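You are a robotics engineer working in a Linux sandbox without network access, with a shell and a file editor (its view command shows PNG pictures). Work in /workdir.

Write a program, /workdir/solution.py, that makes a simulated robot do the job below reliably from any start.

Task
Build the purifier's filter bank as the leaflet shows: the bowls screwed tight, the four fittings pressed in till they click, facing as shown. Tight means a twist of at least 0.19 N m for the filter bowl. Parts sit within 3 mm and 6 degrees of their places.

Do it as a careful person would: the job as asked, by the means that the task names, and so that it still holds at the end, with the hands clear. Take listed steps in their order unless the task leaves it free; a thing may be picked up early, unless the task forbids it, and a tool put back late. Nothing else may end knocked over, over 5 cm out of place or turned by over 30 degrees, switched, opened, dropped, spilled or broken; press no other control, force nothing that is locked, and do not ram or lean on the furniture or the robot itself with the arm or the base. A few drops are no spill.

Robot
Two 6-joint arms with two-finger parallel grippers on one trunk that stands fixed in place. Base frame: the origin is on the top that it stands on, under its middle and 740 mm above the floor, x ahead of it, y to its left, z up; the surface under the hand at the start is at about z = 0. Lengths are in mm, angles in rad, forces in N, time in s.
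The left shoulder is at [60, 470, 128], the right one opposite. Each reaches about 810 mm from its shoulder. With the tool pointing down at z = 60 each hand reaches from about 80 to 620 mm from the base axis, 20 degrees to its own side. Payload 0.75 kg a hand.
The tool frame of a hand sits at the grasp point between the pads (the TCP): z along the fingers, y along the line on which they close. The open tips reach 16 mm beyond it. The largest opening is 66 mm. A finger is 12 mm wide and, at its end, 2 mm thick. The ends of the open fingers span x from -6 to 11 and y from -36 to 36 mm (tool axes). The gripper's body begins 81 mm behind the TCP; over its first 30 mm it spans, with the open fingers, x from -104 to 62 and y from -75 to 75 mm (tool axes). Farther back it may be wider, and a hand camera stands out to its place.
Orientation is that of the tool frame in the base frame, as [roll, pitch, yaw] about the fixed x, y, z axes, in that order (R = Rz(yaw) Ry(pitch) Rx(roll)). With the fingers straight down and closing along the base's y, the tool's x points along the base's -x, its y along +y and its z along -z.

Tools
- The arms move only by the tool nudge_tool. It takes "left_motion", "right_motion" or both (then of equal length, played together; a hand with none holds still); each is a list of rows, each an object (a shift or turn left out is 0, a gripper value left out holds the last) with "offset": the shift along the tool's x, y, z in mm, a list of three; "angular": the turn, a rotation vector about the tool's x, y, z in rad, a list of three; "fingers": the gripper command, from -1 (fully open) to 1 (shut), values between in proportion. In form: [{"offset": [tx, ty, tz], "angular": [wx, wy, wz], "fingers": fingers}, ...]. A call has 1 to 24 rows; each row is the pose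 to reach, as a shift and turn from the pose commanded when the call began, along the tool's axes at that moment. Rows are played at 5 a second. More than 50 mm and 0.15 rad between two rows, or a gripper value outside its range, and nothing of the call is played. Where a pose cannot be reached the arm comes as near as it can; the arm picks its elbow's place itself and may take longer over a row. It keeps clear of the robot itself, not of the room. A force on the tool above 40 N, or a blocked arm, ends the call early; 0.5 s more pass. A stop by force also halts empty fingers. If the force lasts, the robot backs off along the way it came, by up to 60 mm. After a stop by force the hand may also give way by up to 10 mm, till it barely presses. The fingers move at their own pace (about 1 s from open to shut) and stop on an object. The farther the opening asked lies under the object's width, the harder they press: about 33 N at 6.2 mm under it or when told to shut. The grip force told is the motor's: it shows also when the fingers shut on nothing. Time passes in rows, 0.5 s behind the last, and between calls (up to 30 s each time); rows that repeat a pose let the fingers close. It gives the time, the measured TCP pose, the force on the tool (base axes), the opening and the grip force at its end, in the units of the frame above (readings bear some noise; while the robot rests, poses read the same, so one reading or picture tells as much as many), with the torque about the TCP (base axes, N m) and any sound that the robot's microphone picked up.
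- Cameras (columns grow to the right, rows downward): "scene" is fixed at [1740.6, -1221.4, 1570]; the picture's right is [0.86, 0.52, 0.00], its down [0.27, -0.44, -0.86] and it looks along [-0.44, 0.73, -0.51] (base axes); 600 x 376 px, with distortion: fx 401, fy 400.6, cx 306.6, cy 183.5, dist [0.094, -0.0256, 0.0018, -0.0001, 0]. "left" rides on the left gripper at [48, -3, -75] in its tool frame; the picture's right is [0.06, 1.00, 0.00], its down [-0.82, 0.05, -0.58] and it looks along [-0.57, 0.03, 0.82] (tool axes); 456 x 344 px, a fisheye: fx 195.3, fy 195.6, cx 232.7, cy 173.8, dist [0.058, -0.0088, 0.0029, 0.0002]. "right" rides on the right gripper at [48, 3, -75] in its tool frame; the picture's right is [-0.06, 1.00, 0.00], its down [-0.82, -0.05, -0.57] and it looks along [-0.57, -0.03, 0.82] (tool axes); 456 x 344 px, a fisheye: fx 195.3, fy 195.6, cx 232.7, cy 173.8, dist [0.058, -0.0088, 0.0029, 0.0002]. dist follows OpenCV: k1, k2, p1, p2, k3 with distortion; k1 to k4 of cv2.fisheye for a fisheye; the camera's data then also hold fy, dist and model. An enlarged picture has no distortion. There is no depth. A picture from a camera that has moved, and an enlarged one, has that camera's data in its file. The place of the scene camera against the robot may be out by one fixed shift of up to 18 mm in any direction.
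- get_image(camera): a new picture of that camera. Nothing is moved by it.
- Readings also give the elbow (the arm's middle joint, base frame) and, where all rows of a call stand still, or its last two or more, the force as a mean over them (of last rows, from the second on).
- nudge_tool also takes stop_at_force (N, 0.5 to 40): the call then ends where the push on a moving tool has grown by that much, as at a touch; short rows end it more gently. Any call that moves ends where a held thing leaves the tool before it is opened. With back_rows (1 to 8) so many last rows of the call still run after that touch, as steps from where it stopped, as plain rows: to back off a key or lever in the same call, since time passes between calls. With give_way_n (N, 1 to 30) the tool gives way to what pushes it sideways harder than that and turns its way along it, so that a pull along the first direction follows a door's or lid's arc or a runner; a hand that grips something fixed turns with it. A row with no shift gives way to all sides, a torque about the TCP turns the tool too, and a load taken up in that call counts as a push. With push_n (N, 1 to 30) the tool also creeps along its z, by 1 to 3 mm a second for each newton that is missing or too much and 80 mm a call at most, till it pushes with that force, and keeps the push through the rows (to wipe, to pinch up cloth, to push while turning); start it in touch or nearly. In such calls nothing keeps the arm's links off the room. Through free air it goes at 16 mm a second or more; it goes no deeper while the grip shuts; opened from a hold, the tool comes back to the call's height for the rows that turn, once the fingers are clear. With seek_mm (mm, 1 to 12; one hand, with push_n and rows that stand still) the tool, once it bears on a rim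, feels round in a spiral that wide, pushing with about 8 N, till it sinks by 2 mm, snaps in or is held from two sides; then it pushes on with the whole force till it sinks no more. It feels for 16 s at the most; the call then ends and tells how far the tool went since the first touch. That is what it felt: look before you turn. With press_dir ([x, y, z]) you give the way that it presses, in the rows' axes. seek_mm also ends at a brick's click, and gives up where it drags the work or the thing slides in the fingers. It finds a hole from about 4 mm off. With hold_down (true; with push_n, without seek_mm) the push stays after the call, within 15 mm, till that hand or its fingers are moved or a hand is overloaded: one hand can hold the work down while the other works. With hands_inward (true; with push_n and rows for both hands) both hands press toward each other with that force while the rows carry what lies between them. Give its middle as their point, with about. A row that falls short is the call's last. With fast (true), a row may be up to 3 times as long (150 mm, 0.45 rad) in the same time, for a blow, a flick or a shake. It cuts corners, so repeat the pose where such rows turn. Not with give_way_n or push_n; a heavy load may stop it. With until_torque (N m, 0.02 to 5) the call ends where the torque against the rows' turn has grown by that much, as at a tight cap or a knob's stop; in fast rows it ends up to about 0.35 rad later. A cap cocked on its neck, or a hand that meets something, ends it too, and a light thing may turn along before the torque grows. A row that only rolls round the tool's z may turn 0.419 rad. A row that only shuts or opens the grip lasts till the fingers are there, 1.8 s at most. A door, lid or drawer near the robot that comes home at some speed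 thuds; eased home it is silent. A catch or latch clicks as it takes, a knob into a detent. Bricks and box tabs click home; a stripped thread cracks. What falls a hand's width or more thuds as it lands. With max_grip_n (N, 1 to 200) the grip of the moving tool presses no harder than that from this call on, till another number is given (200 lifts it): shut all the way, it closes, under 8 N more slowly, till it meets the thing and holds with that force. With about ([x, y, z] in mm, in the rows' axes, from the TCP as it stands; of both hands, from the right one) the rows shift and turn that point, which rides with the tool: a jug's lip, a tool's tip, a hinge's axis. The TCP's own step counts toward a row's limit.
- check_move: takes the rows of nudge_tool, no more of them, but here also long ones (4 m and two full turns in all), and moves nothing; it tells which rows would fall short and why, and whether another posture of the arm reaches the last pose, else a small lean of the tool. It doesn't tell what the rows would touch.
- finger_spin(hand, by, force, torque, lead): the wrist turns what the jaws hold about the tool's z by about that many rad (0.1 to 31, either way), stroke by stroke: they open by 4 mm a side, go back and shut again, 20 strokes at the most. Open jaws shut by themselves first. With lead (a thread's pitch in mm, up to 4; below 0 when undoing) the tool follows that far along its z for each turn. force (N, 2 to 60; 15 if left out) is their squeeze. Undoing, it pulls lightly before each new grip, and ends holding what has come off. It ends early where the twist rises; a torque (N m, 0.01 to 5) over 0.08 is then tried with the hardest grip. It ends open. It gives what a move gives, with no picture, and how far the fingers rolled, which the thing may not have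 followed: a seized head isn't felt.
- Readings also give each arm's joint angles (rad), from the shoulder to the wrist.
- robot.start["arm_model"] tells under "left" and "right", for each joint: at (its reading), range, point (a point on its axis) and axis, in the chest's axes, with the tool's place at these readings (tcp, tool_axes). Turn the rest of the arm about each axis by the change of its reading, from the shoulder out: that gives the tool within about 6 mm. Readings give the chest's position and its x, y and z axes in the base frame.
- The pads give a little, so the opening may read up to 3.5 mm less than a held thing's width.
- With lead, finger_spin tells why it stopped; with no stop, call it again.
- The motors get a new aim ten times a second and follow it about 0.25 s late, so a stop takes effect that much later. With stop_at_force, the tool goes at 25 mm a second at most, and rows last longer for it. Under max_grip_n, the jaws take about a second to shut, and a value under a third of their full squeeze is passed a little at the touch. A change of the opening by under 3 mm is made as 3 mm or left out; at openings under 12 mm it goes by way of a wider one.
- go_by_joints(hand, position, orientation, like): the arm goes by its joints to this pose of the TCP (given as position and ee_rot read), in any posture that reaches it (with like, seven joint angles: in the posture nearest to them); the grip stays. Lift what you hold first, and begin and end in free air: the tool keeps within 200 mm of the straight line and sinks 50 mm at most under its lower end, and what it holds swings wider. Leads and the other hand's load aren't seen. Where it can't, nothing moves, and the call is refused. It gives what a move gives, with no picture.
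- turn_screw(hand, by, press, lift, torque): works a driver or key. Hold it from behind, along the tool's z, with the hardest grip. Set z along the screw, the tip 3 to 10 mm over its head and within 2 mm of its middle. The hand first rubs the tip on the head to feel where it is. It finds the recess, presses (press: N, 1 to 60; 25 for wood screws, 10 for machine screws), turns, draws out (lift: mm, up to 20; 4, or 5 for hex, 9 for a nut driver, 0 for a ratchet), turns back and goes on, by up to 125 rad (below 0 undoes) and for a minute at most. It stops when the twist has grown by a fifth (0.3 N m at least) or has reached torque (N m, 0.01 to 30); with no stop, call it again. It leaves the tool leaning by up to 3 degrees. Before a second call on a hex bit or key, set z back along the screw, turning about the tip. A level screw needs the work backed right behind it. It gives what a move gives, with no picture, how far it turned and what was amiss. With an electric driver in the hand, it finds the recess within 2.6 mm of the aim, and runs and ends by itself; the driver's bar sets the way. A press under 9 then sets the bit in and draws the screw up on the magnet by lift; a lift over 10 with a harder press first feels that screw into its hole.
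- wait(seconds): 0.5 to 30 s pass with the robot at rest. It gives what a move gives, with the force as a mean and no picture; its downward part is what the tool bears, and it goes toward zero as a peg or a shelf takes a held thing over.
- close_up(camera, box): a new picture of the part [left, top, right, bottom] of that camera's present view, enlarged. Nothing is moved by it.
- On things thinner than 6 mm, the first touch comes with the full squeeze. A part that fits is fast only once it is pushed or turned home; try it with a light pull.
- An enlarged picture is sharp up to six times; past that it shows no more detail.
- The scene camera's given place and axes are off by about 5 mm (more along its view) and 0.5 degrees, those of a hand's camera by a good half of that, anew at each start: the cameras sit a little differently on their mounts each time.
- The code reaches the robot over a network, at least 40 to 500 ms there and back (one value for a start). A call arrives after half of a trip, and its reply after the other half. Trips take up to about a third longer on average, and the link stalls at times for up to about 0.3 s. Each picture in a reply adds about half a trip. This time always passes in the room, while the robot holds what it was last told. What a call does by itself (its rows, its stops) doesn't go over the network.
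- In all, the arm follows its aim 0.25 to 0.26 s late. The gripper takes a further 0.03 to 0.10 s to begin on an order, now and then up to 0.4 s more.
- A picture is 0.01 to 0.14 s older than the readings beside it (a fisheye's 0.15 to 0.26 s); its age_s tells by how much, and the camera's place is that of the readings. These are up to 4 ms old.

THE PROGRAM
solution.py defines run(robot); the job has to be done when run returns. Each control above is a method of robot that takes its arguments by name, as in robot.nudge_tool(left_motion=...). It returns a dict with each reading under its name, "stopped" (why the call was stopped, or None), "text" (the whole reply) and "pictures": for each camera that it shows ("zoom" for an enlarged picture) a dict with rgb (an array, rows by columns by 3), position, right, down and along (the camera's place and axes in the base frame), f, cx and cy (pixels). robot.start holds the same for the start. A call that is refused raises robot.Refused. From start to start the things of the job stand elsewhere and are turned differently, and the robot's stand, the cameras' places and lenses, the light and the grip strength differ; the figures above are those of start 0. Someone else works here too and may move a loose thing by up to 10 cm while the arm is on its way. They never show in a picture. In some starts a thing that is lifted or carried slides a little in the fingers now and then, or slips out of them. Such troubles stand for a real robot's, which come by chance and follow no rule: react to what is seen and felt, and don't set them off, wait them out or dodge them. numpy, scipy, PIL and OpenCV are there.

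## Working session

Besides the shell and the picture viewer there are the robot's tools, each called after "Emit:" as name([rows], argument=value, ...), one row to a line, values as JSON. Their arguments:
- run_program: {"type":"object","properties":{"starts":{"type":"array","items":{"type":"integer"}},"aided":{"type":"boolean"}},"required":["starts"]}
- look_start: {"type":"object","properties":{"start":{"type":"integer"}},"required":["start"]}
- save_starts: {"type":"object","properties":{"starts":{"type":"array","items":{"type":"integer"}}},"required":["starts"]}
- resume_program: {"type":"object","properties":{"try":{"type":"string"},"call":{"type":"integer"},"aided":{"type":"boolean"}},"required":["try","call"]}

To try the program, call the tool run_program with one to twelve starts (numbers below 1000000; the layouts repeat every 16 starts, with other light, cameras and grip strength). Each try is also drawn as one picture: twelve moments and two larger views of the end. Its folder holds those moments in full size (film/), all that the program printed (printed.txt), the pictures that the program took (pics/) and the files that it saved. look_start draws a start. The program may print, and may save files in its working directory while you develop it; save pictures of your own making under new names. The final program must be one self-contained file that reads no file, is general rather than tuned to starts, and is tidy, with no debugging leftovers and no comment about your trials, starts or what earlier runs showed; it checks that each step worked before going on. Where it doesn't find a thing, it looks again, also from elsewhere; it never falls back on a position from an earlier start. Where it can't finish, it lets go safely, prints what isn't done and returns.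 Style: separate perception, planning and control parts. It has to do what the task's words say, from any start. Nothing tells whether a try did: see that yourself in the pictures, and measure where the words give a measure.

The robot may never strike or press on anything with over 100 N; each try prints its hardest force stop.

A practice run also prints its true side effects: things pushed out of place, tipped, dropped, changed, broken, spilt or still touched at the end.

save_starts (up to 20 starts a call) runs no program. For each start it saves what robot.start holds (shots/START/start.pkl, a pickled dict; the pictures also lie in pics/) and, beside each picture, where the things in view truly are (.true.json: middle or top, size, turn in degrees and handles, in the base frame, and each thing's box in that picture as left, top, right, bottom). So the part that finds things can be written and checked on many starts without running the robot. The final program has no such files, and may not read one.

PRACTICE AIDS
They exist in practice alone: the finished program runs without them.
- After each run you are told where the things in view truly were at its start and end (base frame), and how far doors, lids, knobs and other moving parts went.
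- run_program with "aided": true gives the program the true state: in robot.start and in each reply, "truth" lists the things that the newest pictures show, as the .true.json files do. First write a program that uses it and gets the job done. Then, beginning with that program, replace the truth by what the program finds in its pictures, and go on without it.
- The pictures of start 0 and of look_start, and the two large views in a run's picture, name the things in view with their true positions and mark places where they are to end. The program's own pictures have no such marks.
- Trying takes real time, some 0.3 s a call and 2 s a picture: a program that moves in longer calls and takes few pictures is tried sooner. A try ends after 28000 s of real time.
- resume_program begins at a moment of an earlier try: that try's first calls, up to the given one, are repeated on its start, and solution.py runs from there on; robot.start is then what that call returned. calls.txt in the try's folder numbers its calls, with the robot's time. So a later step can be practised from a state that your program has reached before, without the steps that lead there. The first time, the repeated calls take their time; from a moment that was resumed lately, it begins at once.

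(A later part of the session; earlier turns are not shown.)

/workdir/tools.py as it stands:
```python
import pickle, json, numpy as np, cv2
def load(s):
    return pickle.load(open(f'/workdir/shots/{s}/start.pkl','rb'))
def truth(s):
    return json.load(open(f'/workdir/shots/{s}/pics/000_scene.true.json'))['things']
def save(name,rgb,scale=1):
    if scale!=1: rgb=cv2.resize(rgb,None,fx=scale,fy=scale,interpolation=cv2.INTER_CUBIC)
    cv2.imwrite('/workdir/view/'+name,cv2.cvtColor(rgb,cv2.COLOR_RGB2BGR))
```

View /workdir/view/b.png

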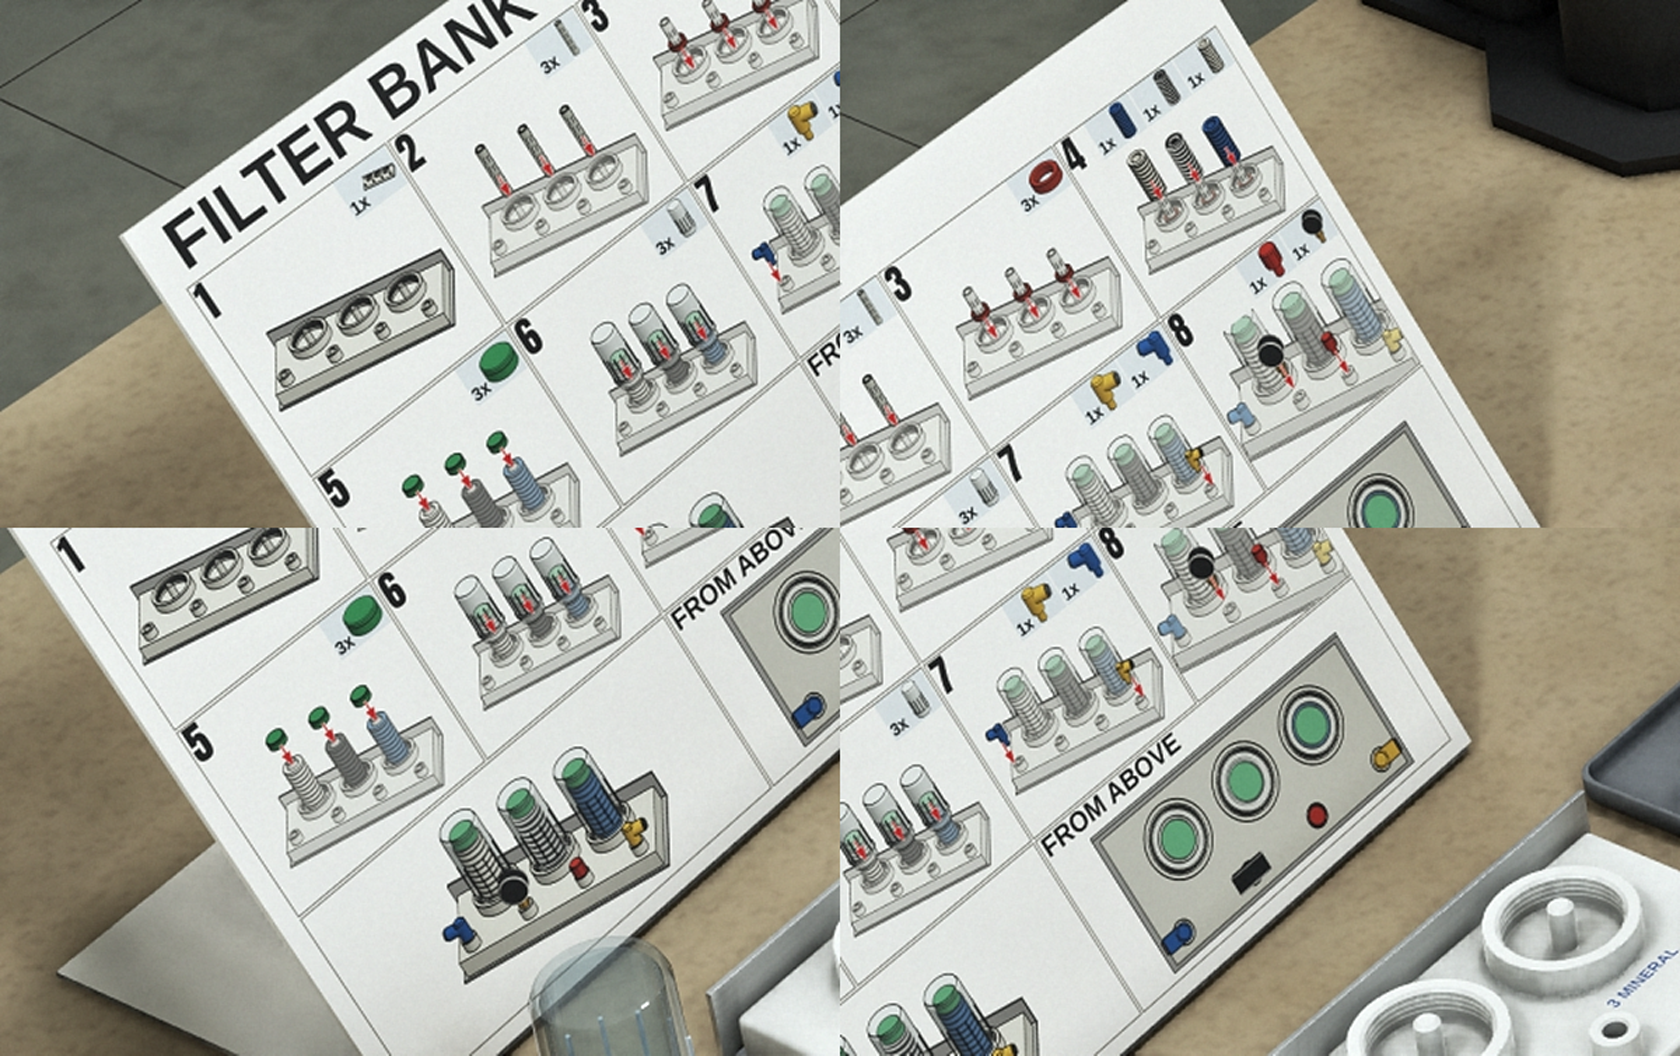

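```bash
cd /workdir; cat >> tools.py <<'EOF'
def proj(c,P):
    P=np.atleast_2d(np.asarray(P,float))-c['position']
    x,y,z=P@c['right'],P@c['down'],P@c['along']
    m=c.get('model'); fy=c.get('fy',c['f'])
    if m=='fisheye':
        r=np.hypot(x,y)+1e-12; t=np.arctan2(r,z); k=c['dist']
        td=t*(1+k[0]*t**2+k[1]*t**4+k[2]*t**6+k[3]*t**8)
        return np.c_[c['cx']+c['f']*td*x/r,c['cy']+fy*td*y/r]
    x,y=x/z,y/z
    if m=='radial':
        k1,k2,p1,p2,k3=c['dist']; r2=x*x+y*y; s=1+k1*r2+k2*r2**2+k3*r2**3
        x,y=x*s+2*p1*x*y+p2*(r2+2*x*x),y*s+p1*(r2+2*y*y)+2*p2*x*y
    return np.c_[c['cx']+c['f']*x,c['cy']+fy*y]
def mosaic(ims,cols,size=None):
    if size: ims=[cv2.resize(i,size,interpolation=cv2.INTER_AREA if i.shape[1]>size[0] else cv2.INTER_CUBIC) for i in ims]
    h=max(i.shape[0] for i in ims); w=max(i.shape[1] for i in ims)
    rows=(len(ims)+cols-1)//cols
    out=np.zeros((rows*h,cols*w,3),np.uint8)
    for k,i in enumerate(ims):
        out[k//cols*h:k//cols*h+i.shape[0],k%cols*w:k%cols*w+i.shape[1]]=i
    return out
EOF
python3 -c "
from tools import *
ims=[]
for s in range(16):
    c=load(s)['pictures']['scene']
    print(s,c['rgb'].shape,c['f'],c.get('model'),c.get('dist'),[ (load(s)['pictures'][h]['f'],load(s)['pictures'][h].get('model'),load(s)['pictures'][h]['rgb'].shape) for h in ('left','right')])
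    p=proj(c,[[x,y,z] for x in (200,680) for y in (-600,500) for z in (0,150)])
    x0,y0=np.maximum(p.min(0),0).astype(int); x1,y1=p.max(0).astype(int)
    im=cv2.resize(c['rgb'][y0:y1,x0:x1],(440,300),interpolation=cv2.INTER_CUBIC)
    cv2.putText(im,str(s),(5,20),0,0.7,(255,0,0),2); ims.append(im)
save('a.png',mosaic(ims,4))
"
```

```text
0 (376, 600, 3) 401.0 radial [ 0.094  -0.0256  0.0018 -0.0001  0.    ] [(195.3, 'fisheye', (344, 456, 3)), (195.3, 'fisheye', (344, 456, 3))]
1 (376, 600, 3) 418.1 radial [ 0.094  -0.0256  0.0018 -0.0001  0.    ] [(195.3, 'fisheye', (344, 456, 3)), (195.3, 'fisheye', (344, 456, 3))]
2 (376, 600, 3) 254.9 radial [ 0.094  -0.0256  0.0018 -0.0001  0.    ] [(195.3, 'fisheye', (344, 456, 3)), (195.3, 'fisheye', (344, 456, 3))]
3 (376, 600, 3) 433.6 radial [ 0.094  -0.0256  0.0018 -0.0001  0.    ] [(195.3, 'fisheye', (344, 456, 3)), (195.3, 'fisheye', (344, 456, 3))]
4 (376, 600, 3) 409.3 radial [ 0.094  -0.0256  0.0018 -0.0001  0.    ] [(195.3, 'fisheye', (344, 456, 3)), (195.3, 'fisheye', (344, 456, 3))]
5 (376, 600, 3) 355.1 radial [ 0.094  -0.0256  0.0018 -0.0001  0.    ] [(195.3, 'fisheye', (344, 456, 3)), (195.3, 'fisheye', (344, 456, 3))]
6 (376, 600, 3) 498.5 radial [ 0.094  -0.0256  0.0018 -0.0001  0.    ] [(195.3, 'fisheye', (344, 456, 3)), (195.3, 'fisheye', (344, 456, 3))]
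7 (376, 600, 3) 436.8 radial [ 0.094  -0.0256  0.0018 -0.0001  0.    ] [(195.3, 'fisheye', (344, 456, 3)), (195.3, 'fisheye', (344, 456, 3))]
8 (376, 600, 3) 266.9 radial [ 0.094  -0.0256  0.0018 -0.0001  0.    ] [(195.3, 'fisheye', (344, 456, 3)), (195.3, 'fisheye', (344, 456, 3))]
9 (376, 600, 3) 437.8 radial [ 0.094  -0.0256  0.0018 -0.0001  0.    ] [(195.3, 'fisheye', (344, 456, 3)), (195.3, 'fisheye', (344, 456, 3))]
10 (376, 600, 3) 402.3 radial [ 0.094  -0.0256  0.0018 -0.0001  0.    ] [(195.3, 'fisheye', (344, 456, 3)), (195.3, 'fisheye', (344, 456, 3))]
11 (376, 600, 3) 387.2 radial [ 0.094  -0.0256  0.0018 -0.0001  0.    ] [(195.3, 'fisheye', (344, 456, 3)), (195.3, 'fisheye', (344, 456, 3))]
12 (376, 600, 3) 407.3 radial [ 0.094  -0.0256  0.0018 -0.0001  0.    ] [(195.3, 'fisheye', (344, 456, 3)), (195.3, 'fisheye', (344, 456, 3))]
13 (376, 600, 3) 467.3 radial [ 0.094  -0.0256  0.0018 -0.0001  0.    ] [(195.3, 'fisheye', (344, 456, 3)), (195.3, 'fisheye', (344, 456, 3))]
14 (376, 600, 3) 458.6 radial [ 0.094  -0.0256  0.0018 -0.0001  0.    ] [(195.3, 'fisheye', (344, 456, 3)), (195.3, 'fisheye', (344, 456, 3))]
15 (376, 600, 3) 376.7 radial [ 0.094  -0.0256  0.0018 -0.0001  0.    ] [(195.3, 'fisheye', (344, 456, 3)), (195.3, 'fisheye', (344, 456, 3))]
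```

View /workdir/view/a.png

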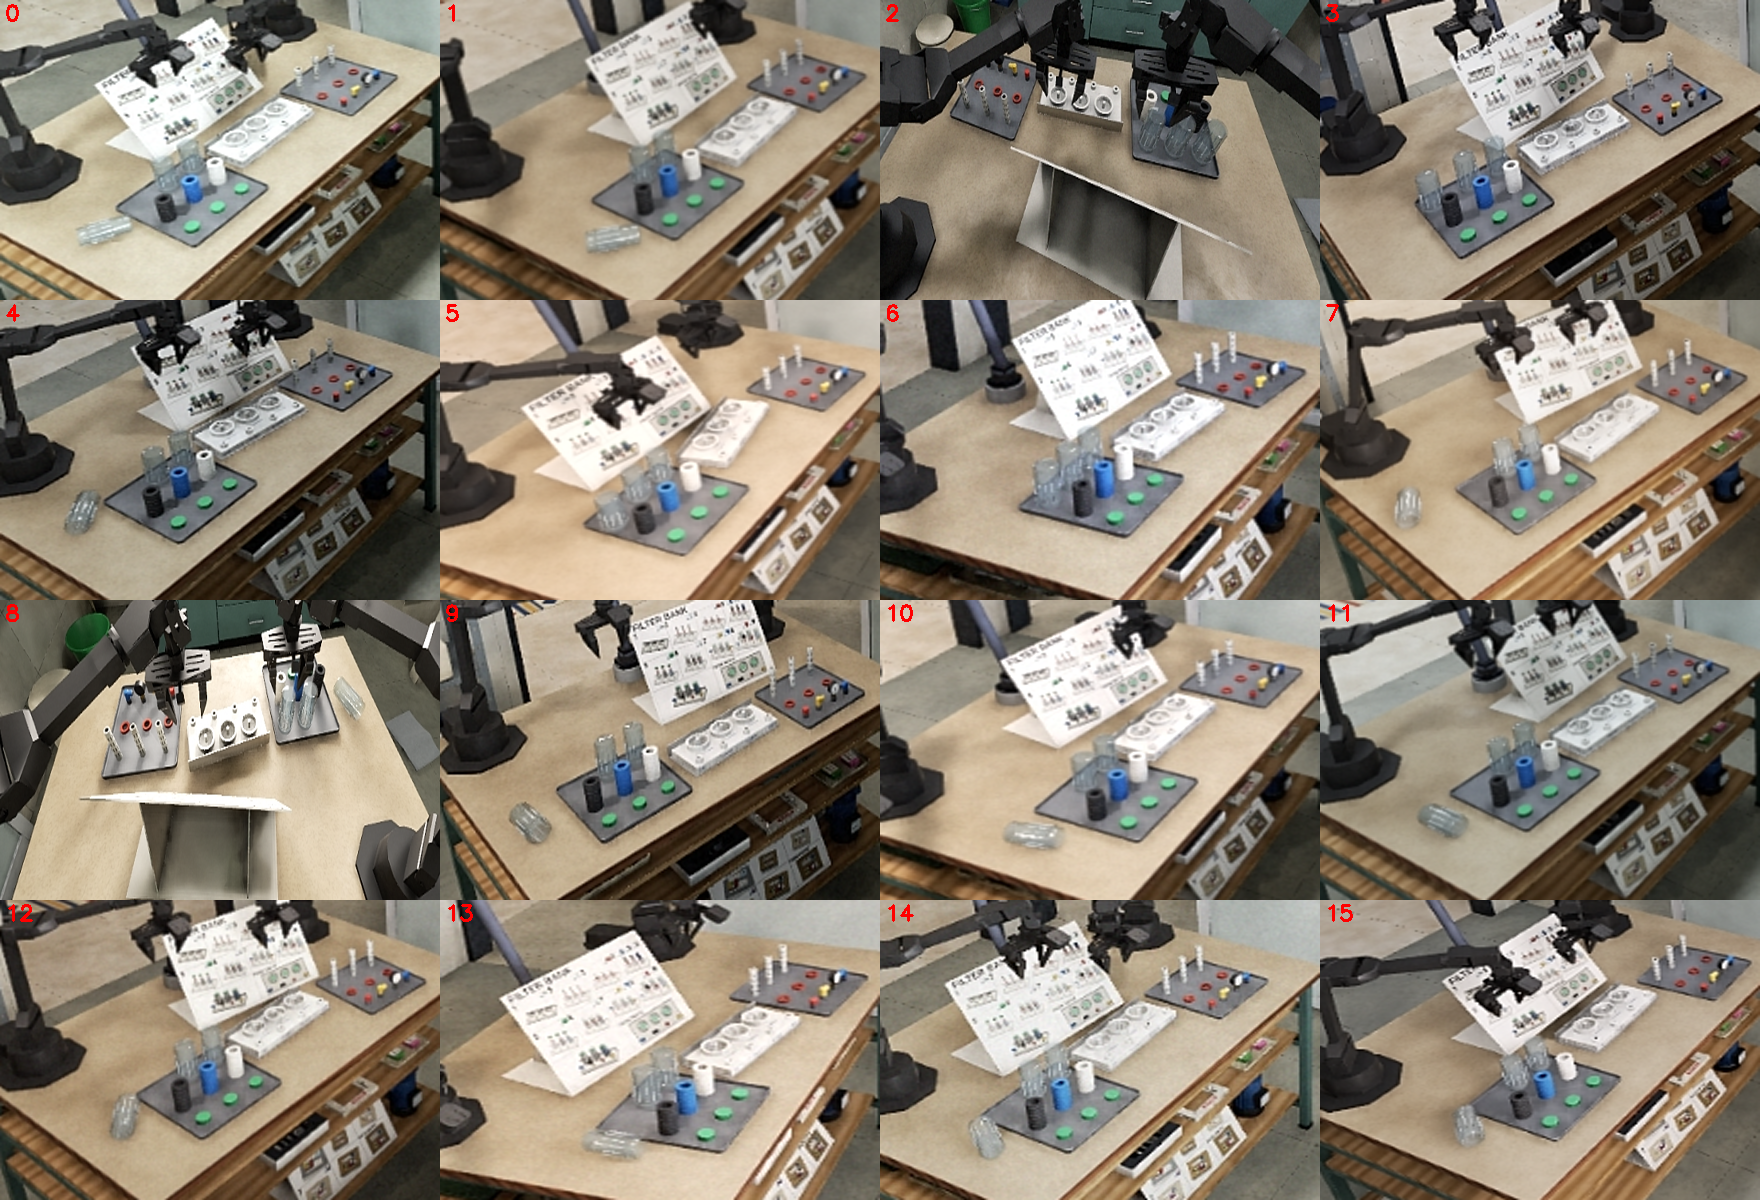

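```bash
cd /workdir; mkdir -p dev
cat > dev/base.py <<'EOF'
import numpy as np, cv2, pickle, time
from scipy.spatial.transform import Rotation as Rot, Slerp
SH={'left':np.array([60.,470,128]),'right':np.array([60.,-470,128])}
def Rz(a): return Rot.from_euler('z',a).as_matrix()
def Ry(a): return Rot.from_euler('y',a).as_matrix()
def Rx(a): return Rot.from_euler('x',a).as_matrix()
DOWN=np.diag([-1.,1,-1])
def tool_R(az,tilt):
    """tool leaning so that the fingers point toward azimuth az by tilt from straight down"""
    return Rz(az)@Ry(-tilt)@DOWN
def azim(hand,p): d=np.asarray(p)-SH[hand]; return np.arctan2(d[1],d[0])
def ik(hand,p,R):
    w=np.asarray(p,float)-200*R[:,2]-SH[hand]
    q1=np.arctan2(w[1],w[0]); r=np.hypot(w[0],w[1]); d=np.hypot(r,w[2])
    L1=np.hypot(60,300); L2=300; a0=np.arctan2(60,300)
    c=(d*d-L1*L1-L2*L2)/(2*L1*L2)
    if abs(c)>1: return None
    e=np.arccos(c); q2=np.arctan2(r,w[2])-np.arctan2(L2*np.sin(e),L1+L2*np.cos(e))-a0; q4=e+a0
    M=(Rz(q1)@Ry(q2+q4)).T@R
    q6=np.arccos(np.clip(M[2,2],-1,1)); q5=np.arctan2(M[1,2],M[0,2]); q7=np.arctan2(M[2,1],-M[2,0])
    return np.array([q1,q2,q4,q5,q6,q7]),d
class Rig:
    def __init__(s,robot):
        s.robot=robot; s.last=robot.start; s.log=[]; s.cmd={}; s.n=0
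        for h in ('left','right'): s.cmd[h]=s.pose(h)
    def pose(s,h): return np.array(s.last[h+'_position']),Rot.from_euler('xyz',s.last[h+'_ee_rot']).as_matrix()
    def call(s,name,**k):
        r=getattr(s.robot,name)(**k); s.n+=1
        if 'left_position' in r: s.last=r
        s.log.append((name,k,{a:b for a,b in r.items()},{h:s.cmd[h] for h in s.cmd}))
        return r
    def dump(s): pickle.dump(s.log,open('log.pkl','wb'))
    def joints(s,h,p,R):
        s.cmd[h]=(np.array(p,float),R)
        return s.call('go_by_joints',hand=h,position=[float(x) for x in p],orientation=[float(x) for x in Rot.from_matrix(R).as_euler('xyz')])
    def rows(s,h,path,step=30,turn=0.12,fingers=None,hold=0):
        p0,R0=s.cmd[h]; out=[]; pa,Ra=p0,R0
        for pb,Rb in path:
            pb=np.asarray(pb,float); rv=Rot.from_matrix(Ra.T@Rb).as_rotvec()
            n=max(1,int(np.ceil(max(np.linalg.norm(pb-pa)/step,np.linalg.norm(rv)/turn))))
            for i in range(1,n+1): out.append((pa+(pb-pa)*i/n,Ra@Rot.from_rotvec(rv*i/n).as_matrix()))
            pa,Ra=pb,Rb
        return out+[out[-1]]*hold
    def move(s,h,path,step=30,turn=0.12,fingers=None,hold=0,**k):
        poses=s.rows(h,path,step,turn,hold=hold)
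        for i in range(0,len(poses),24):
            p0,R0=s.cmd[h]; ch=poses[i:i+24]
            rows=[{'offset':[float(x) for x in R0.T@(p-p0)],'angular':[float(x) for x in Rot.from_matrix(R0.T@R).as_rotvec()]} for p,R in ch]
            if fingers is not None:
                for r in rows: r['fingers']=float(fingers)
            s.cmd[h]=ch[-1]
            r=s.call('nudge_tool',**{h+'_motion':rows},**k)
            if r['stopped']:
                print('stopped',r['stopped']); s.cmd[h]=s.pose(h); break
        return r
    def go(s,h,p,R,**k): return s.move(h,[(p,R)],**k)
    def wide(s,c): return s.call('get_image',camera=c)['pictures'][c]
    def zoom(s,c,box): return s.call('close_up',camera=c,box=[int(round(b)) for b in box])['pictures']['zoom']
    def cam(s,h):
        p,R=s.pose(h); c0=s.robot.start['pictures'][h]
        st=s.robot.start; p0=np.array(st[h+'_position']); R0=Rot.from_euler('xyz',st[h+'_ee_rot']).as_matrix()
        c={k:v for k,v in c0.items() if k!='rgb'}
        c['position']=p+R@R0.T@(c0['position']-p0)
        for k in ('right','down','along'): c[k]=R@R0.T@c0[k]
        return c
    def zoom_at(s,cam,P,half):
        import tools
        c=s.robot.start['pictures']['scene'] if cam=='scene' else s.cam(cam)
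        u,v=tools.proj(c,P)[0]; H,W=s.robot.start['pictures'][cam]['rgb'].shape[:2]
        hv=half*(H/W if cam=='scene' else 1)
        u=np.clip(u,half,W-half); v=np.clip(v,hv,H-hv)
        return s.zoom(cam,[u-half,v-hv,u+half,v+hv])
def sv(n,p): cv2.imwrite(n+'.png',cv2.cvtColor(p['rgb'],cv2.COLOR_RGB2BGR))
def tr(r,name): return [t for t in r['truth'] if t['name']==name]
EOF
cat > solution.py <<'EOF'
import sys; sys.path[:0]=['/workdir/dev','/workdir']
from base import *
D=np.radians
def run(robot):
    g=Rig(robot)
    g.joints('right',[350,-600,300],tool_R(0,0))
    g.joints('left',[400,300,300],tool_R(0,0))
    # leaflet, from in front
    p=np.array([330,20,170.]); R=tool_R(D(-140),D(15))
    print(ik('left',p,R))
    g.move('left',[([380,100,250],tool_R(D(-70),D(10))),(p,R)],hold=3)
    print(g.last['left_joint angles'],g.last['left_position'])
    sv('leaf',g.wide('left'))
    for i,P in enumerate([[265,-20,30],[265,40,30],[265,100,30],[270,-170,40],[215,90,120],[215,-20,120]]):
        sv(f'leaf{i}',g.zoom_at('left',P,45))
    g.move('left',[([380,100,250],tool_R(D(-70),D(10)))])
    H=np.array([419,-38,30.]); k=0
    for dy,az,tilt,z in [(84,-50,10,130),(84,-50,40,120),(0,-52,25,130),(0,-52,50,110),(-84,-55,45,130),(84,0,15,130),(60,-100,20,130)]:
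        p=H+[-10,dy,z-30]; R=tool_R(D(az),D(tilt)); print(ik('left',p,R))
        g.go('left',p,R,hold=3)
        print(np.round(g.pose('left')[0]-p,1),np.degrees(Rot.from_matrix(g.pose('left')[1]@R.T).as_rotvec()).round(2))
        sv(f'w{k}',g.wide('left'))
        sv(f'h{k}',g.zoom_at('left',H+[10,dy,0],100))
        sv(f'c{k}',g.zoom_at('left',H+[-10,dy,0],55)); k+=1
    g.dump()
EOF
```

```text
(no output)
```

Emit:
run_program(starts=[0], aided=true)

```text
start 0: the program ran to its end; ended at 39 s after 40 calls; force stops 0; side effects: none; picture: runs/005_start0/film.png
truly, at the start (base frame, mm): filter head middle [419.0, -38.0, 24.0], turned 91.0 degrees; core tube middle [366.0, 185.0, 52.0], turned 92.0 degrees; rubber seal middle [446.0, 188.0, 9.0], turned 92.0 degrees; sediment cartridge middle [472.0, -255.0, 44.0], turned 90.0 degrees; end cap middle [550.0, -415.0, 11.0], turned 90.0 degrees; core tube middle [363.0, 265.0, 52.0], turned 92.0 degrees; rubber seal middle [443.0, 268.0, 9.0], turned 92.0 degrees; carbon cartridge middle [472.0, -415.0, 44.0], turned 90.0 degrees; end cap middle [550.0, -335.0, 11.0], turned 90.0 degrees; core tube middle [361.0, 345.0, 52.0], turned 92.0 degrees; rubber seal middle [441.0, 348.0, 9.0], turned 92.0 degrees; mineral cartridge middle [472.0, -335.0, 44.0], turned 90.0 degrees; end cap middle [550.0, -255.0, 11.0], turned 90.0 degrees; filter bowl middle [398.0, -527.0, 28.0], turned 58.0 degrees; filter bowl middle [385.0, -335.0, 60.0], turned 90.0 degrees; filter bowl middle [385.0, -255.0, 60.0], turned 90.0 degrees
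truly, at the end (base frame, mm): filter head middle [419.0, -38.0, 24.0], turned 91.0 degrees; core tube middle [366.0, 185.0, 52.0], turned 92.0 degrees; sediment cartridge middle [472.0, -255.0, 44.0], turned 90.0 degrees; end cap middle [550.0, -415.0, 11.0], turned 90.0 degrees; core tube middle [363.0, 265.0, 52.0], turned 92.0 degrees; carbon cartridge middle [472.0, -415.0, 44.0], turned 90.0 degrees; end cap middle [550.0, -335.0, 11.0], turned 90.0 degrees; core tube middle [361.0, 345.0, 52.0], turned 92.0 degrees; mineral cartridge middle [472.0, -335.0, 44.0], turned 90.0 degrees; end cap middle [550.0, -255.0, 11.0], turned 90.0 degrees; filter bowl middle [398.0, -527.0, 28.0], turned 58.0 degrees; filter bowl middle [385.0, -335.0, 60.0], turned 90.0 degrees; filter bowl middle [385.0, -255.0, 60.0], turned 90.0 degrees; pressure gauge middle [527.0, 301.0, 37.0], turned 92.0 degrees; flush stopper middle [531.0, 183.0, 21.0], turned 92.0 degrees; filter leaflet middle [173.0, -74.0, 133.0], turned 94.0 degrees
(array([-0.93175115,  0.60525207,  0.89008694, -0.26177626,  1.62840488,
        1.49420559]), np.float64(569.9636449612902))
[0.929, 0.618, 0.0, 0.895, 0.255, 1.628, -1.491] [331.6, 22.4, 162.0]
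(array([-0.88275832,  0.58192615,  1.05118403,  0.00180306,  1.33395863,
       -0.01036341]), np.float64(551.5671123244089))
[ 0.7  4.9 -8.4] [ 0.87  1.14 -0.16]
(array([-0.88500995,  0.30390332,  1.68967238,  0.01824479,  0.44998796,
       -0.02588617]), np.float64(444.9703396044906))
[  0.4   2.7 -21.8] [ 2.03  1.61 -0.05]
(array([-0.97857228,  0.66535557,  0.95782239,  0.03394096,  1.0832863 ,
       -0.08027177]), np.float64(562.6724774264677))
[-0.3  2.1 -9.5] [ 0.81  0.39 -0.03]
(array([-0.98908504,  0.48106875,  1.52916503,  0.23818574,  0.26754462,
       -0.28247691]), np.float64(476.50842147505364))
[  0.    3.3 -28.7] [2.73 1.87 0.24]
(array([-1.05833159,  0.75007417,  0.93822085,  0.11162545,  0.67336543,
       -0.15709372]), np.float64(564.8491523171818))
[-2.6  0.6 -9.9] [1.04 0.65 0.14]
(array([-0.95938026,  0.59766619,  1.03666383,  0.21847867,  1.35963346,
       -0.98949296]), np.float64(553.3738356343922))
[ -1.2  -2.3 -26.3] [ 1.93  1.12 -0.4 ]
(array([-0.81203595,  0.62899656,  0.99965517, -0.28842075,  1.31029748,
        0.9795583 ]), np.float64(557.8466503921754))
[-2.5  1.8 -9. ] [0.91 0.53 0.03]
```

```bash
cd /workdir; cat > mos.py <<'EOF'
import sys,cv2,glob
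from tools import *
cols=int(sys.argv[1]); sc=float(sys.argv[2]); ims=[]
for f in sys.argv[3:]:
    i=cv2.imread(f)[:,:,::-1].copy()
    if sc!=1: i=cv2.resize(i,None,fx=sc,fy=sc,interpolation=cv2.INTER_AREA if sc<1 else cv2.INTER_CUBIC)
    cv2.putText(i,f.split('/')[-1][:-4],(3,14),0,0.5,(255,0,255),1); ims.append(i)
save('a.png',mosaic(ims,cols))
EOF
python3 mos.py 4 1 runs/005_start0/leaf*.png; cp view/a.png view/b.png; python3 mos.py 4 1 runs/005_start0/{w0,h0,c0,c5,w1,h1,c1,h2,w3,h3,c3,h4}.png
```

```text
(no output)
```

View /workdir/view/b.png

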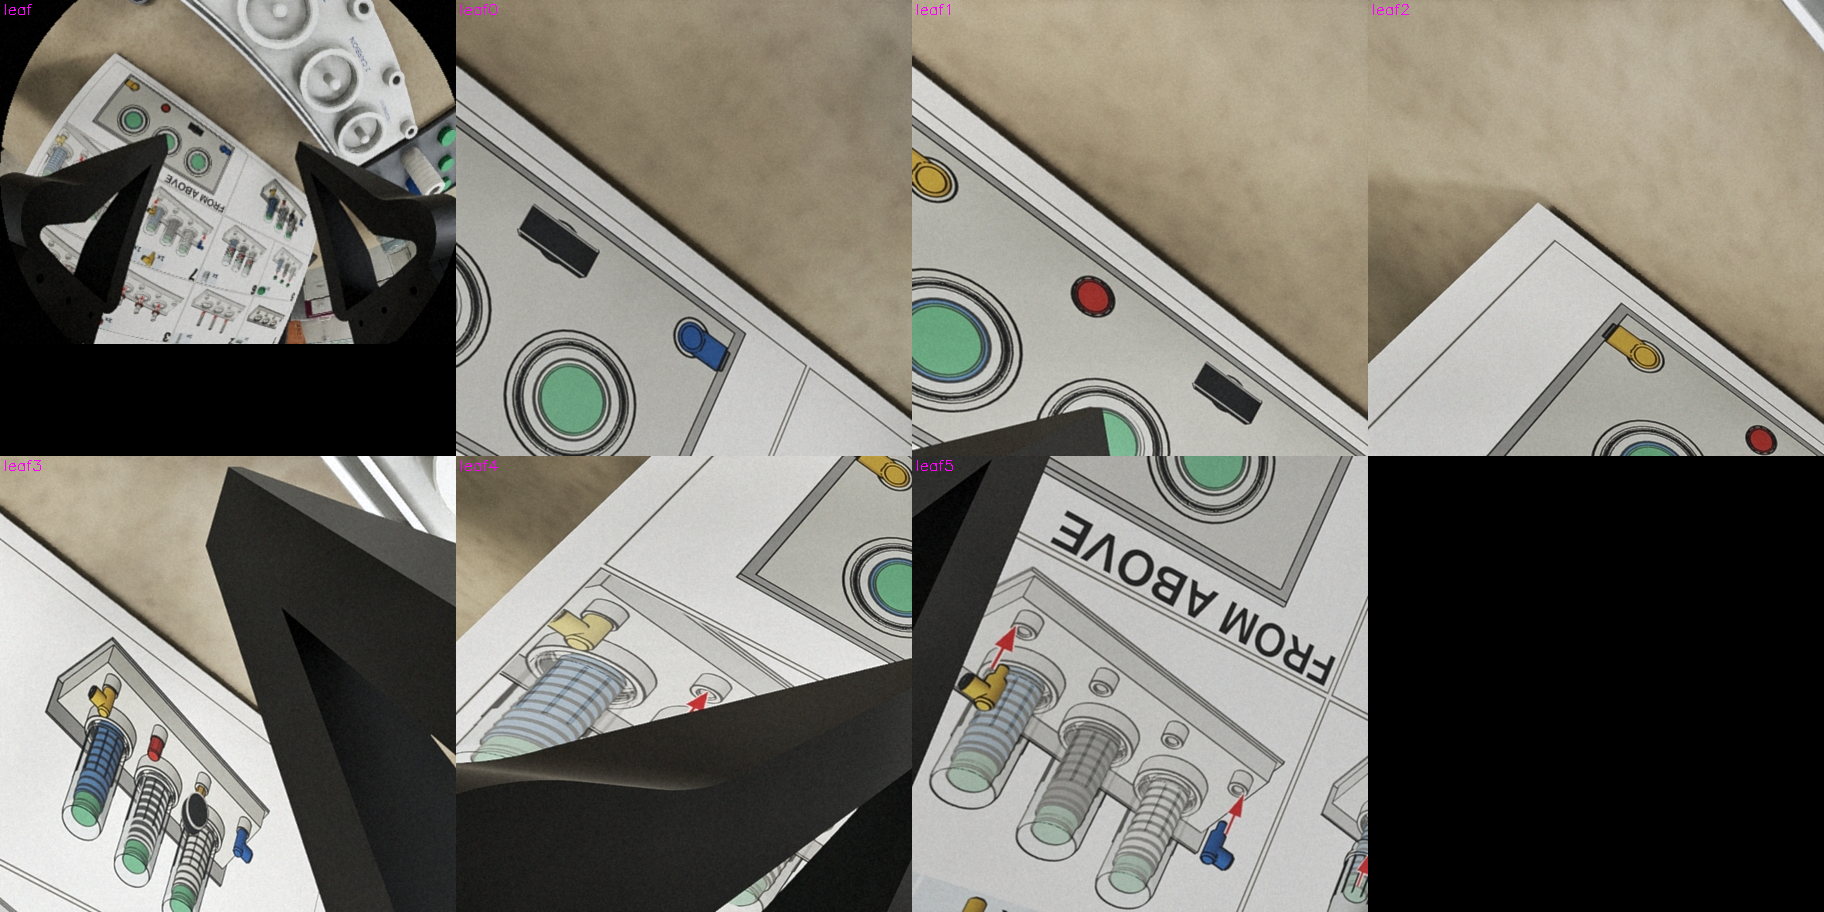

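View /workdir/view/a.png

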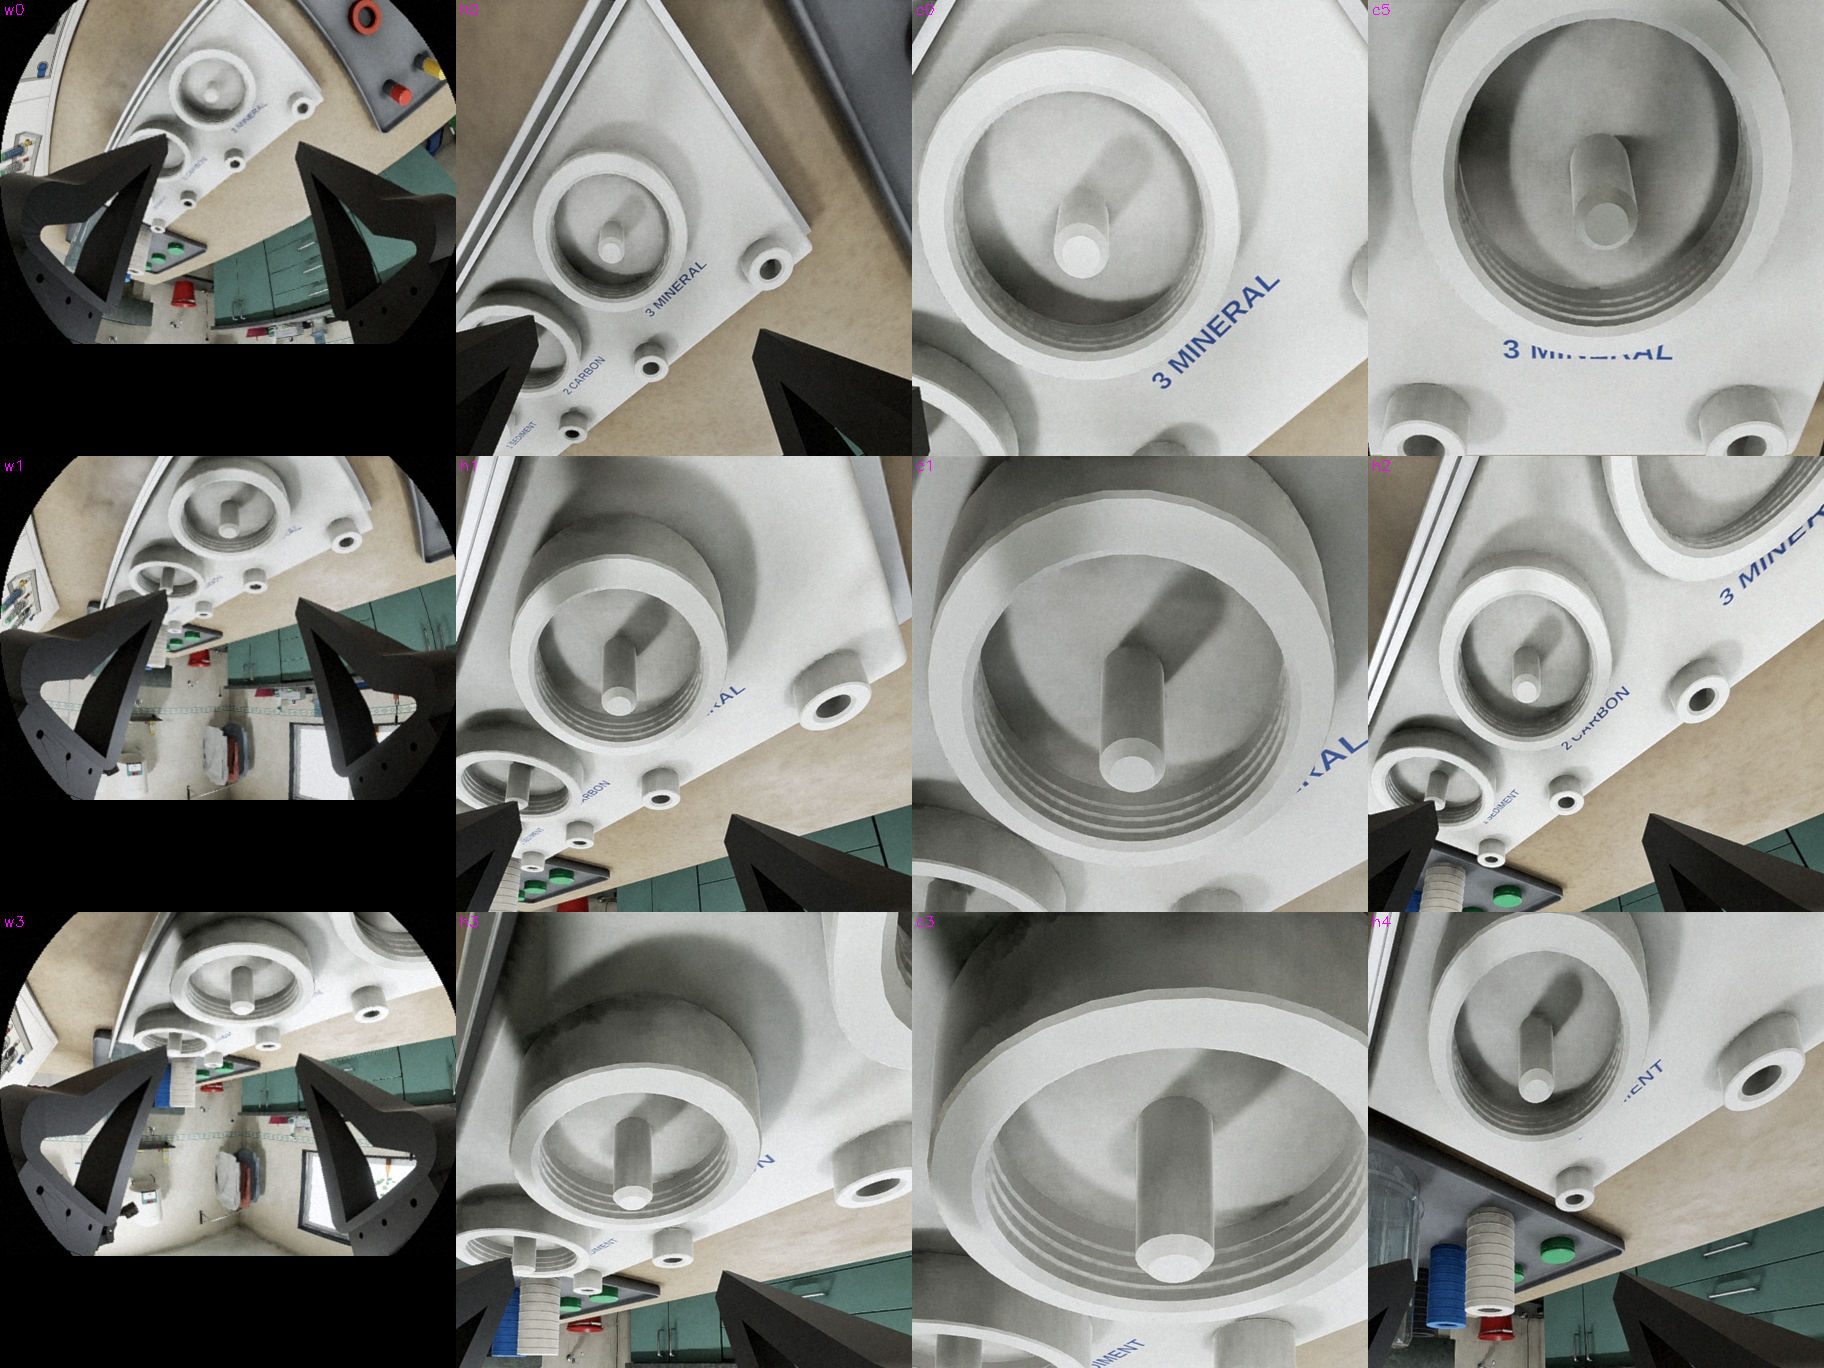

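```bash
cd /workdir; cat > dev/t1.py <<'EOF'
import sys; sys.path[:0]=['/workdir/dev','/workdir']
from base import *; from tools import *
def camj(f):
    c=json.load(open(f+'.json')); c={k:(np.array(v) if isinstance(v,list) else v) for k,v in c.items()}; c['rgb']=cv2.imread(f+'.png')[:,:,::-1].copy(); return c
c=camj('runs/003_start0/pics/002_zoom')
def hit(c,u,v,z):
    d=c['along']+c['right']*(u-c['cx'])/c['f']+c['down']*(v-c['cy'])/c['f']
    return c['position']+d*(z-c['position'][2])/d[2]
H=np.array([419,-38,0]);R=Rz(np.radians(1))
for n,(u,v),z in [('plate',(245,329),2),('plate',(464,121),2),('plate',(127,273),2),('walltop',(122,240),47),('body',(240,304),28),('body',(454,105),28),('body',(356,65),28),
  ('p1',(240,269),40),('p2',(305,210),40),('p3',(366,154),40),('p4',(426,101),40),('c1',(218,210),44),('c2',(282,152),44),('c3',(343,99),44),('peg1',(218,206),47)]:
    print(n,(R.T@(hit(c,u,v,z)-H)).round(1))
save('a.png',c['rgb'][40:340,100:480],4)
EOF
python3 dev/t1.py
```

```text
plate [  87.9 -157.5    2. ]
plate [ 85.7 137.3   2. ]
plate [ -42.9 -159.5    2. ]
walltop [ -35.5 -163.4   47. ]
body [  85.4 -156.    28. ]
body [ 84.6 127.6  28. ]
body [-28.6 125.9  28. ]
p1 [  67.7 -134.2   40. ]
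p2 [ 67.8 -53.4  40. ]
p3 [67.4 27.2 40. ]
p4 [ 68.8 108.8  40. ]
c1 [  6.8 -93.8  44. ]
c2 [  5.2 -11.1  44. ]
c3 [ 5.6 69.9 44. ]
peg1 [  6.  -92.3  47. ]
```

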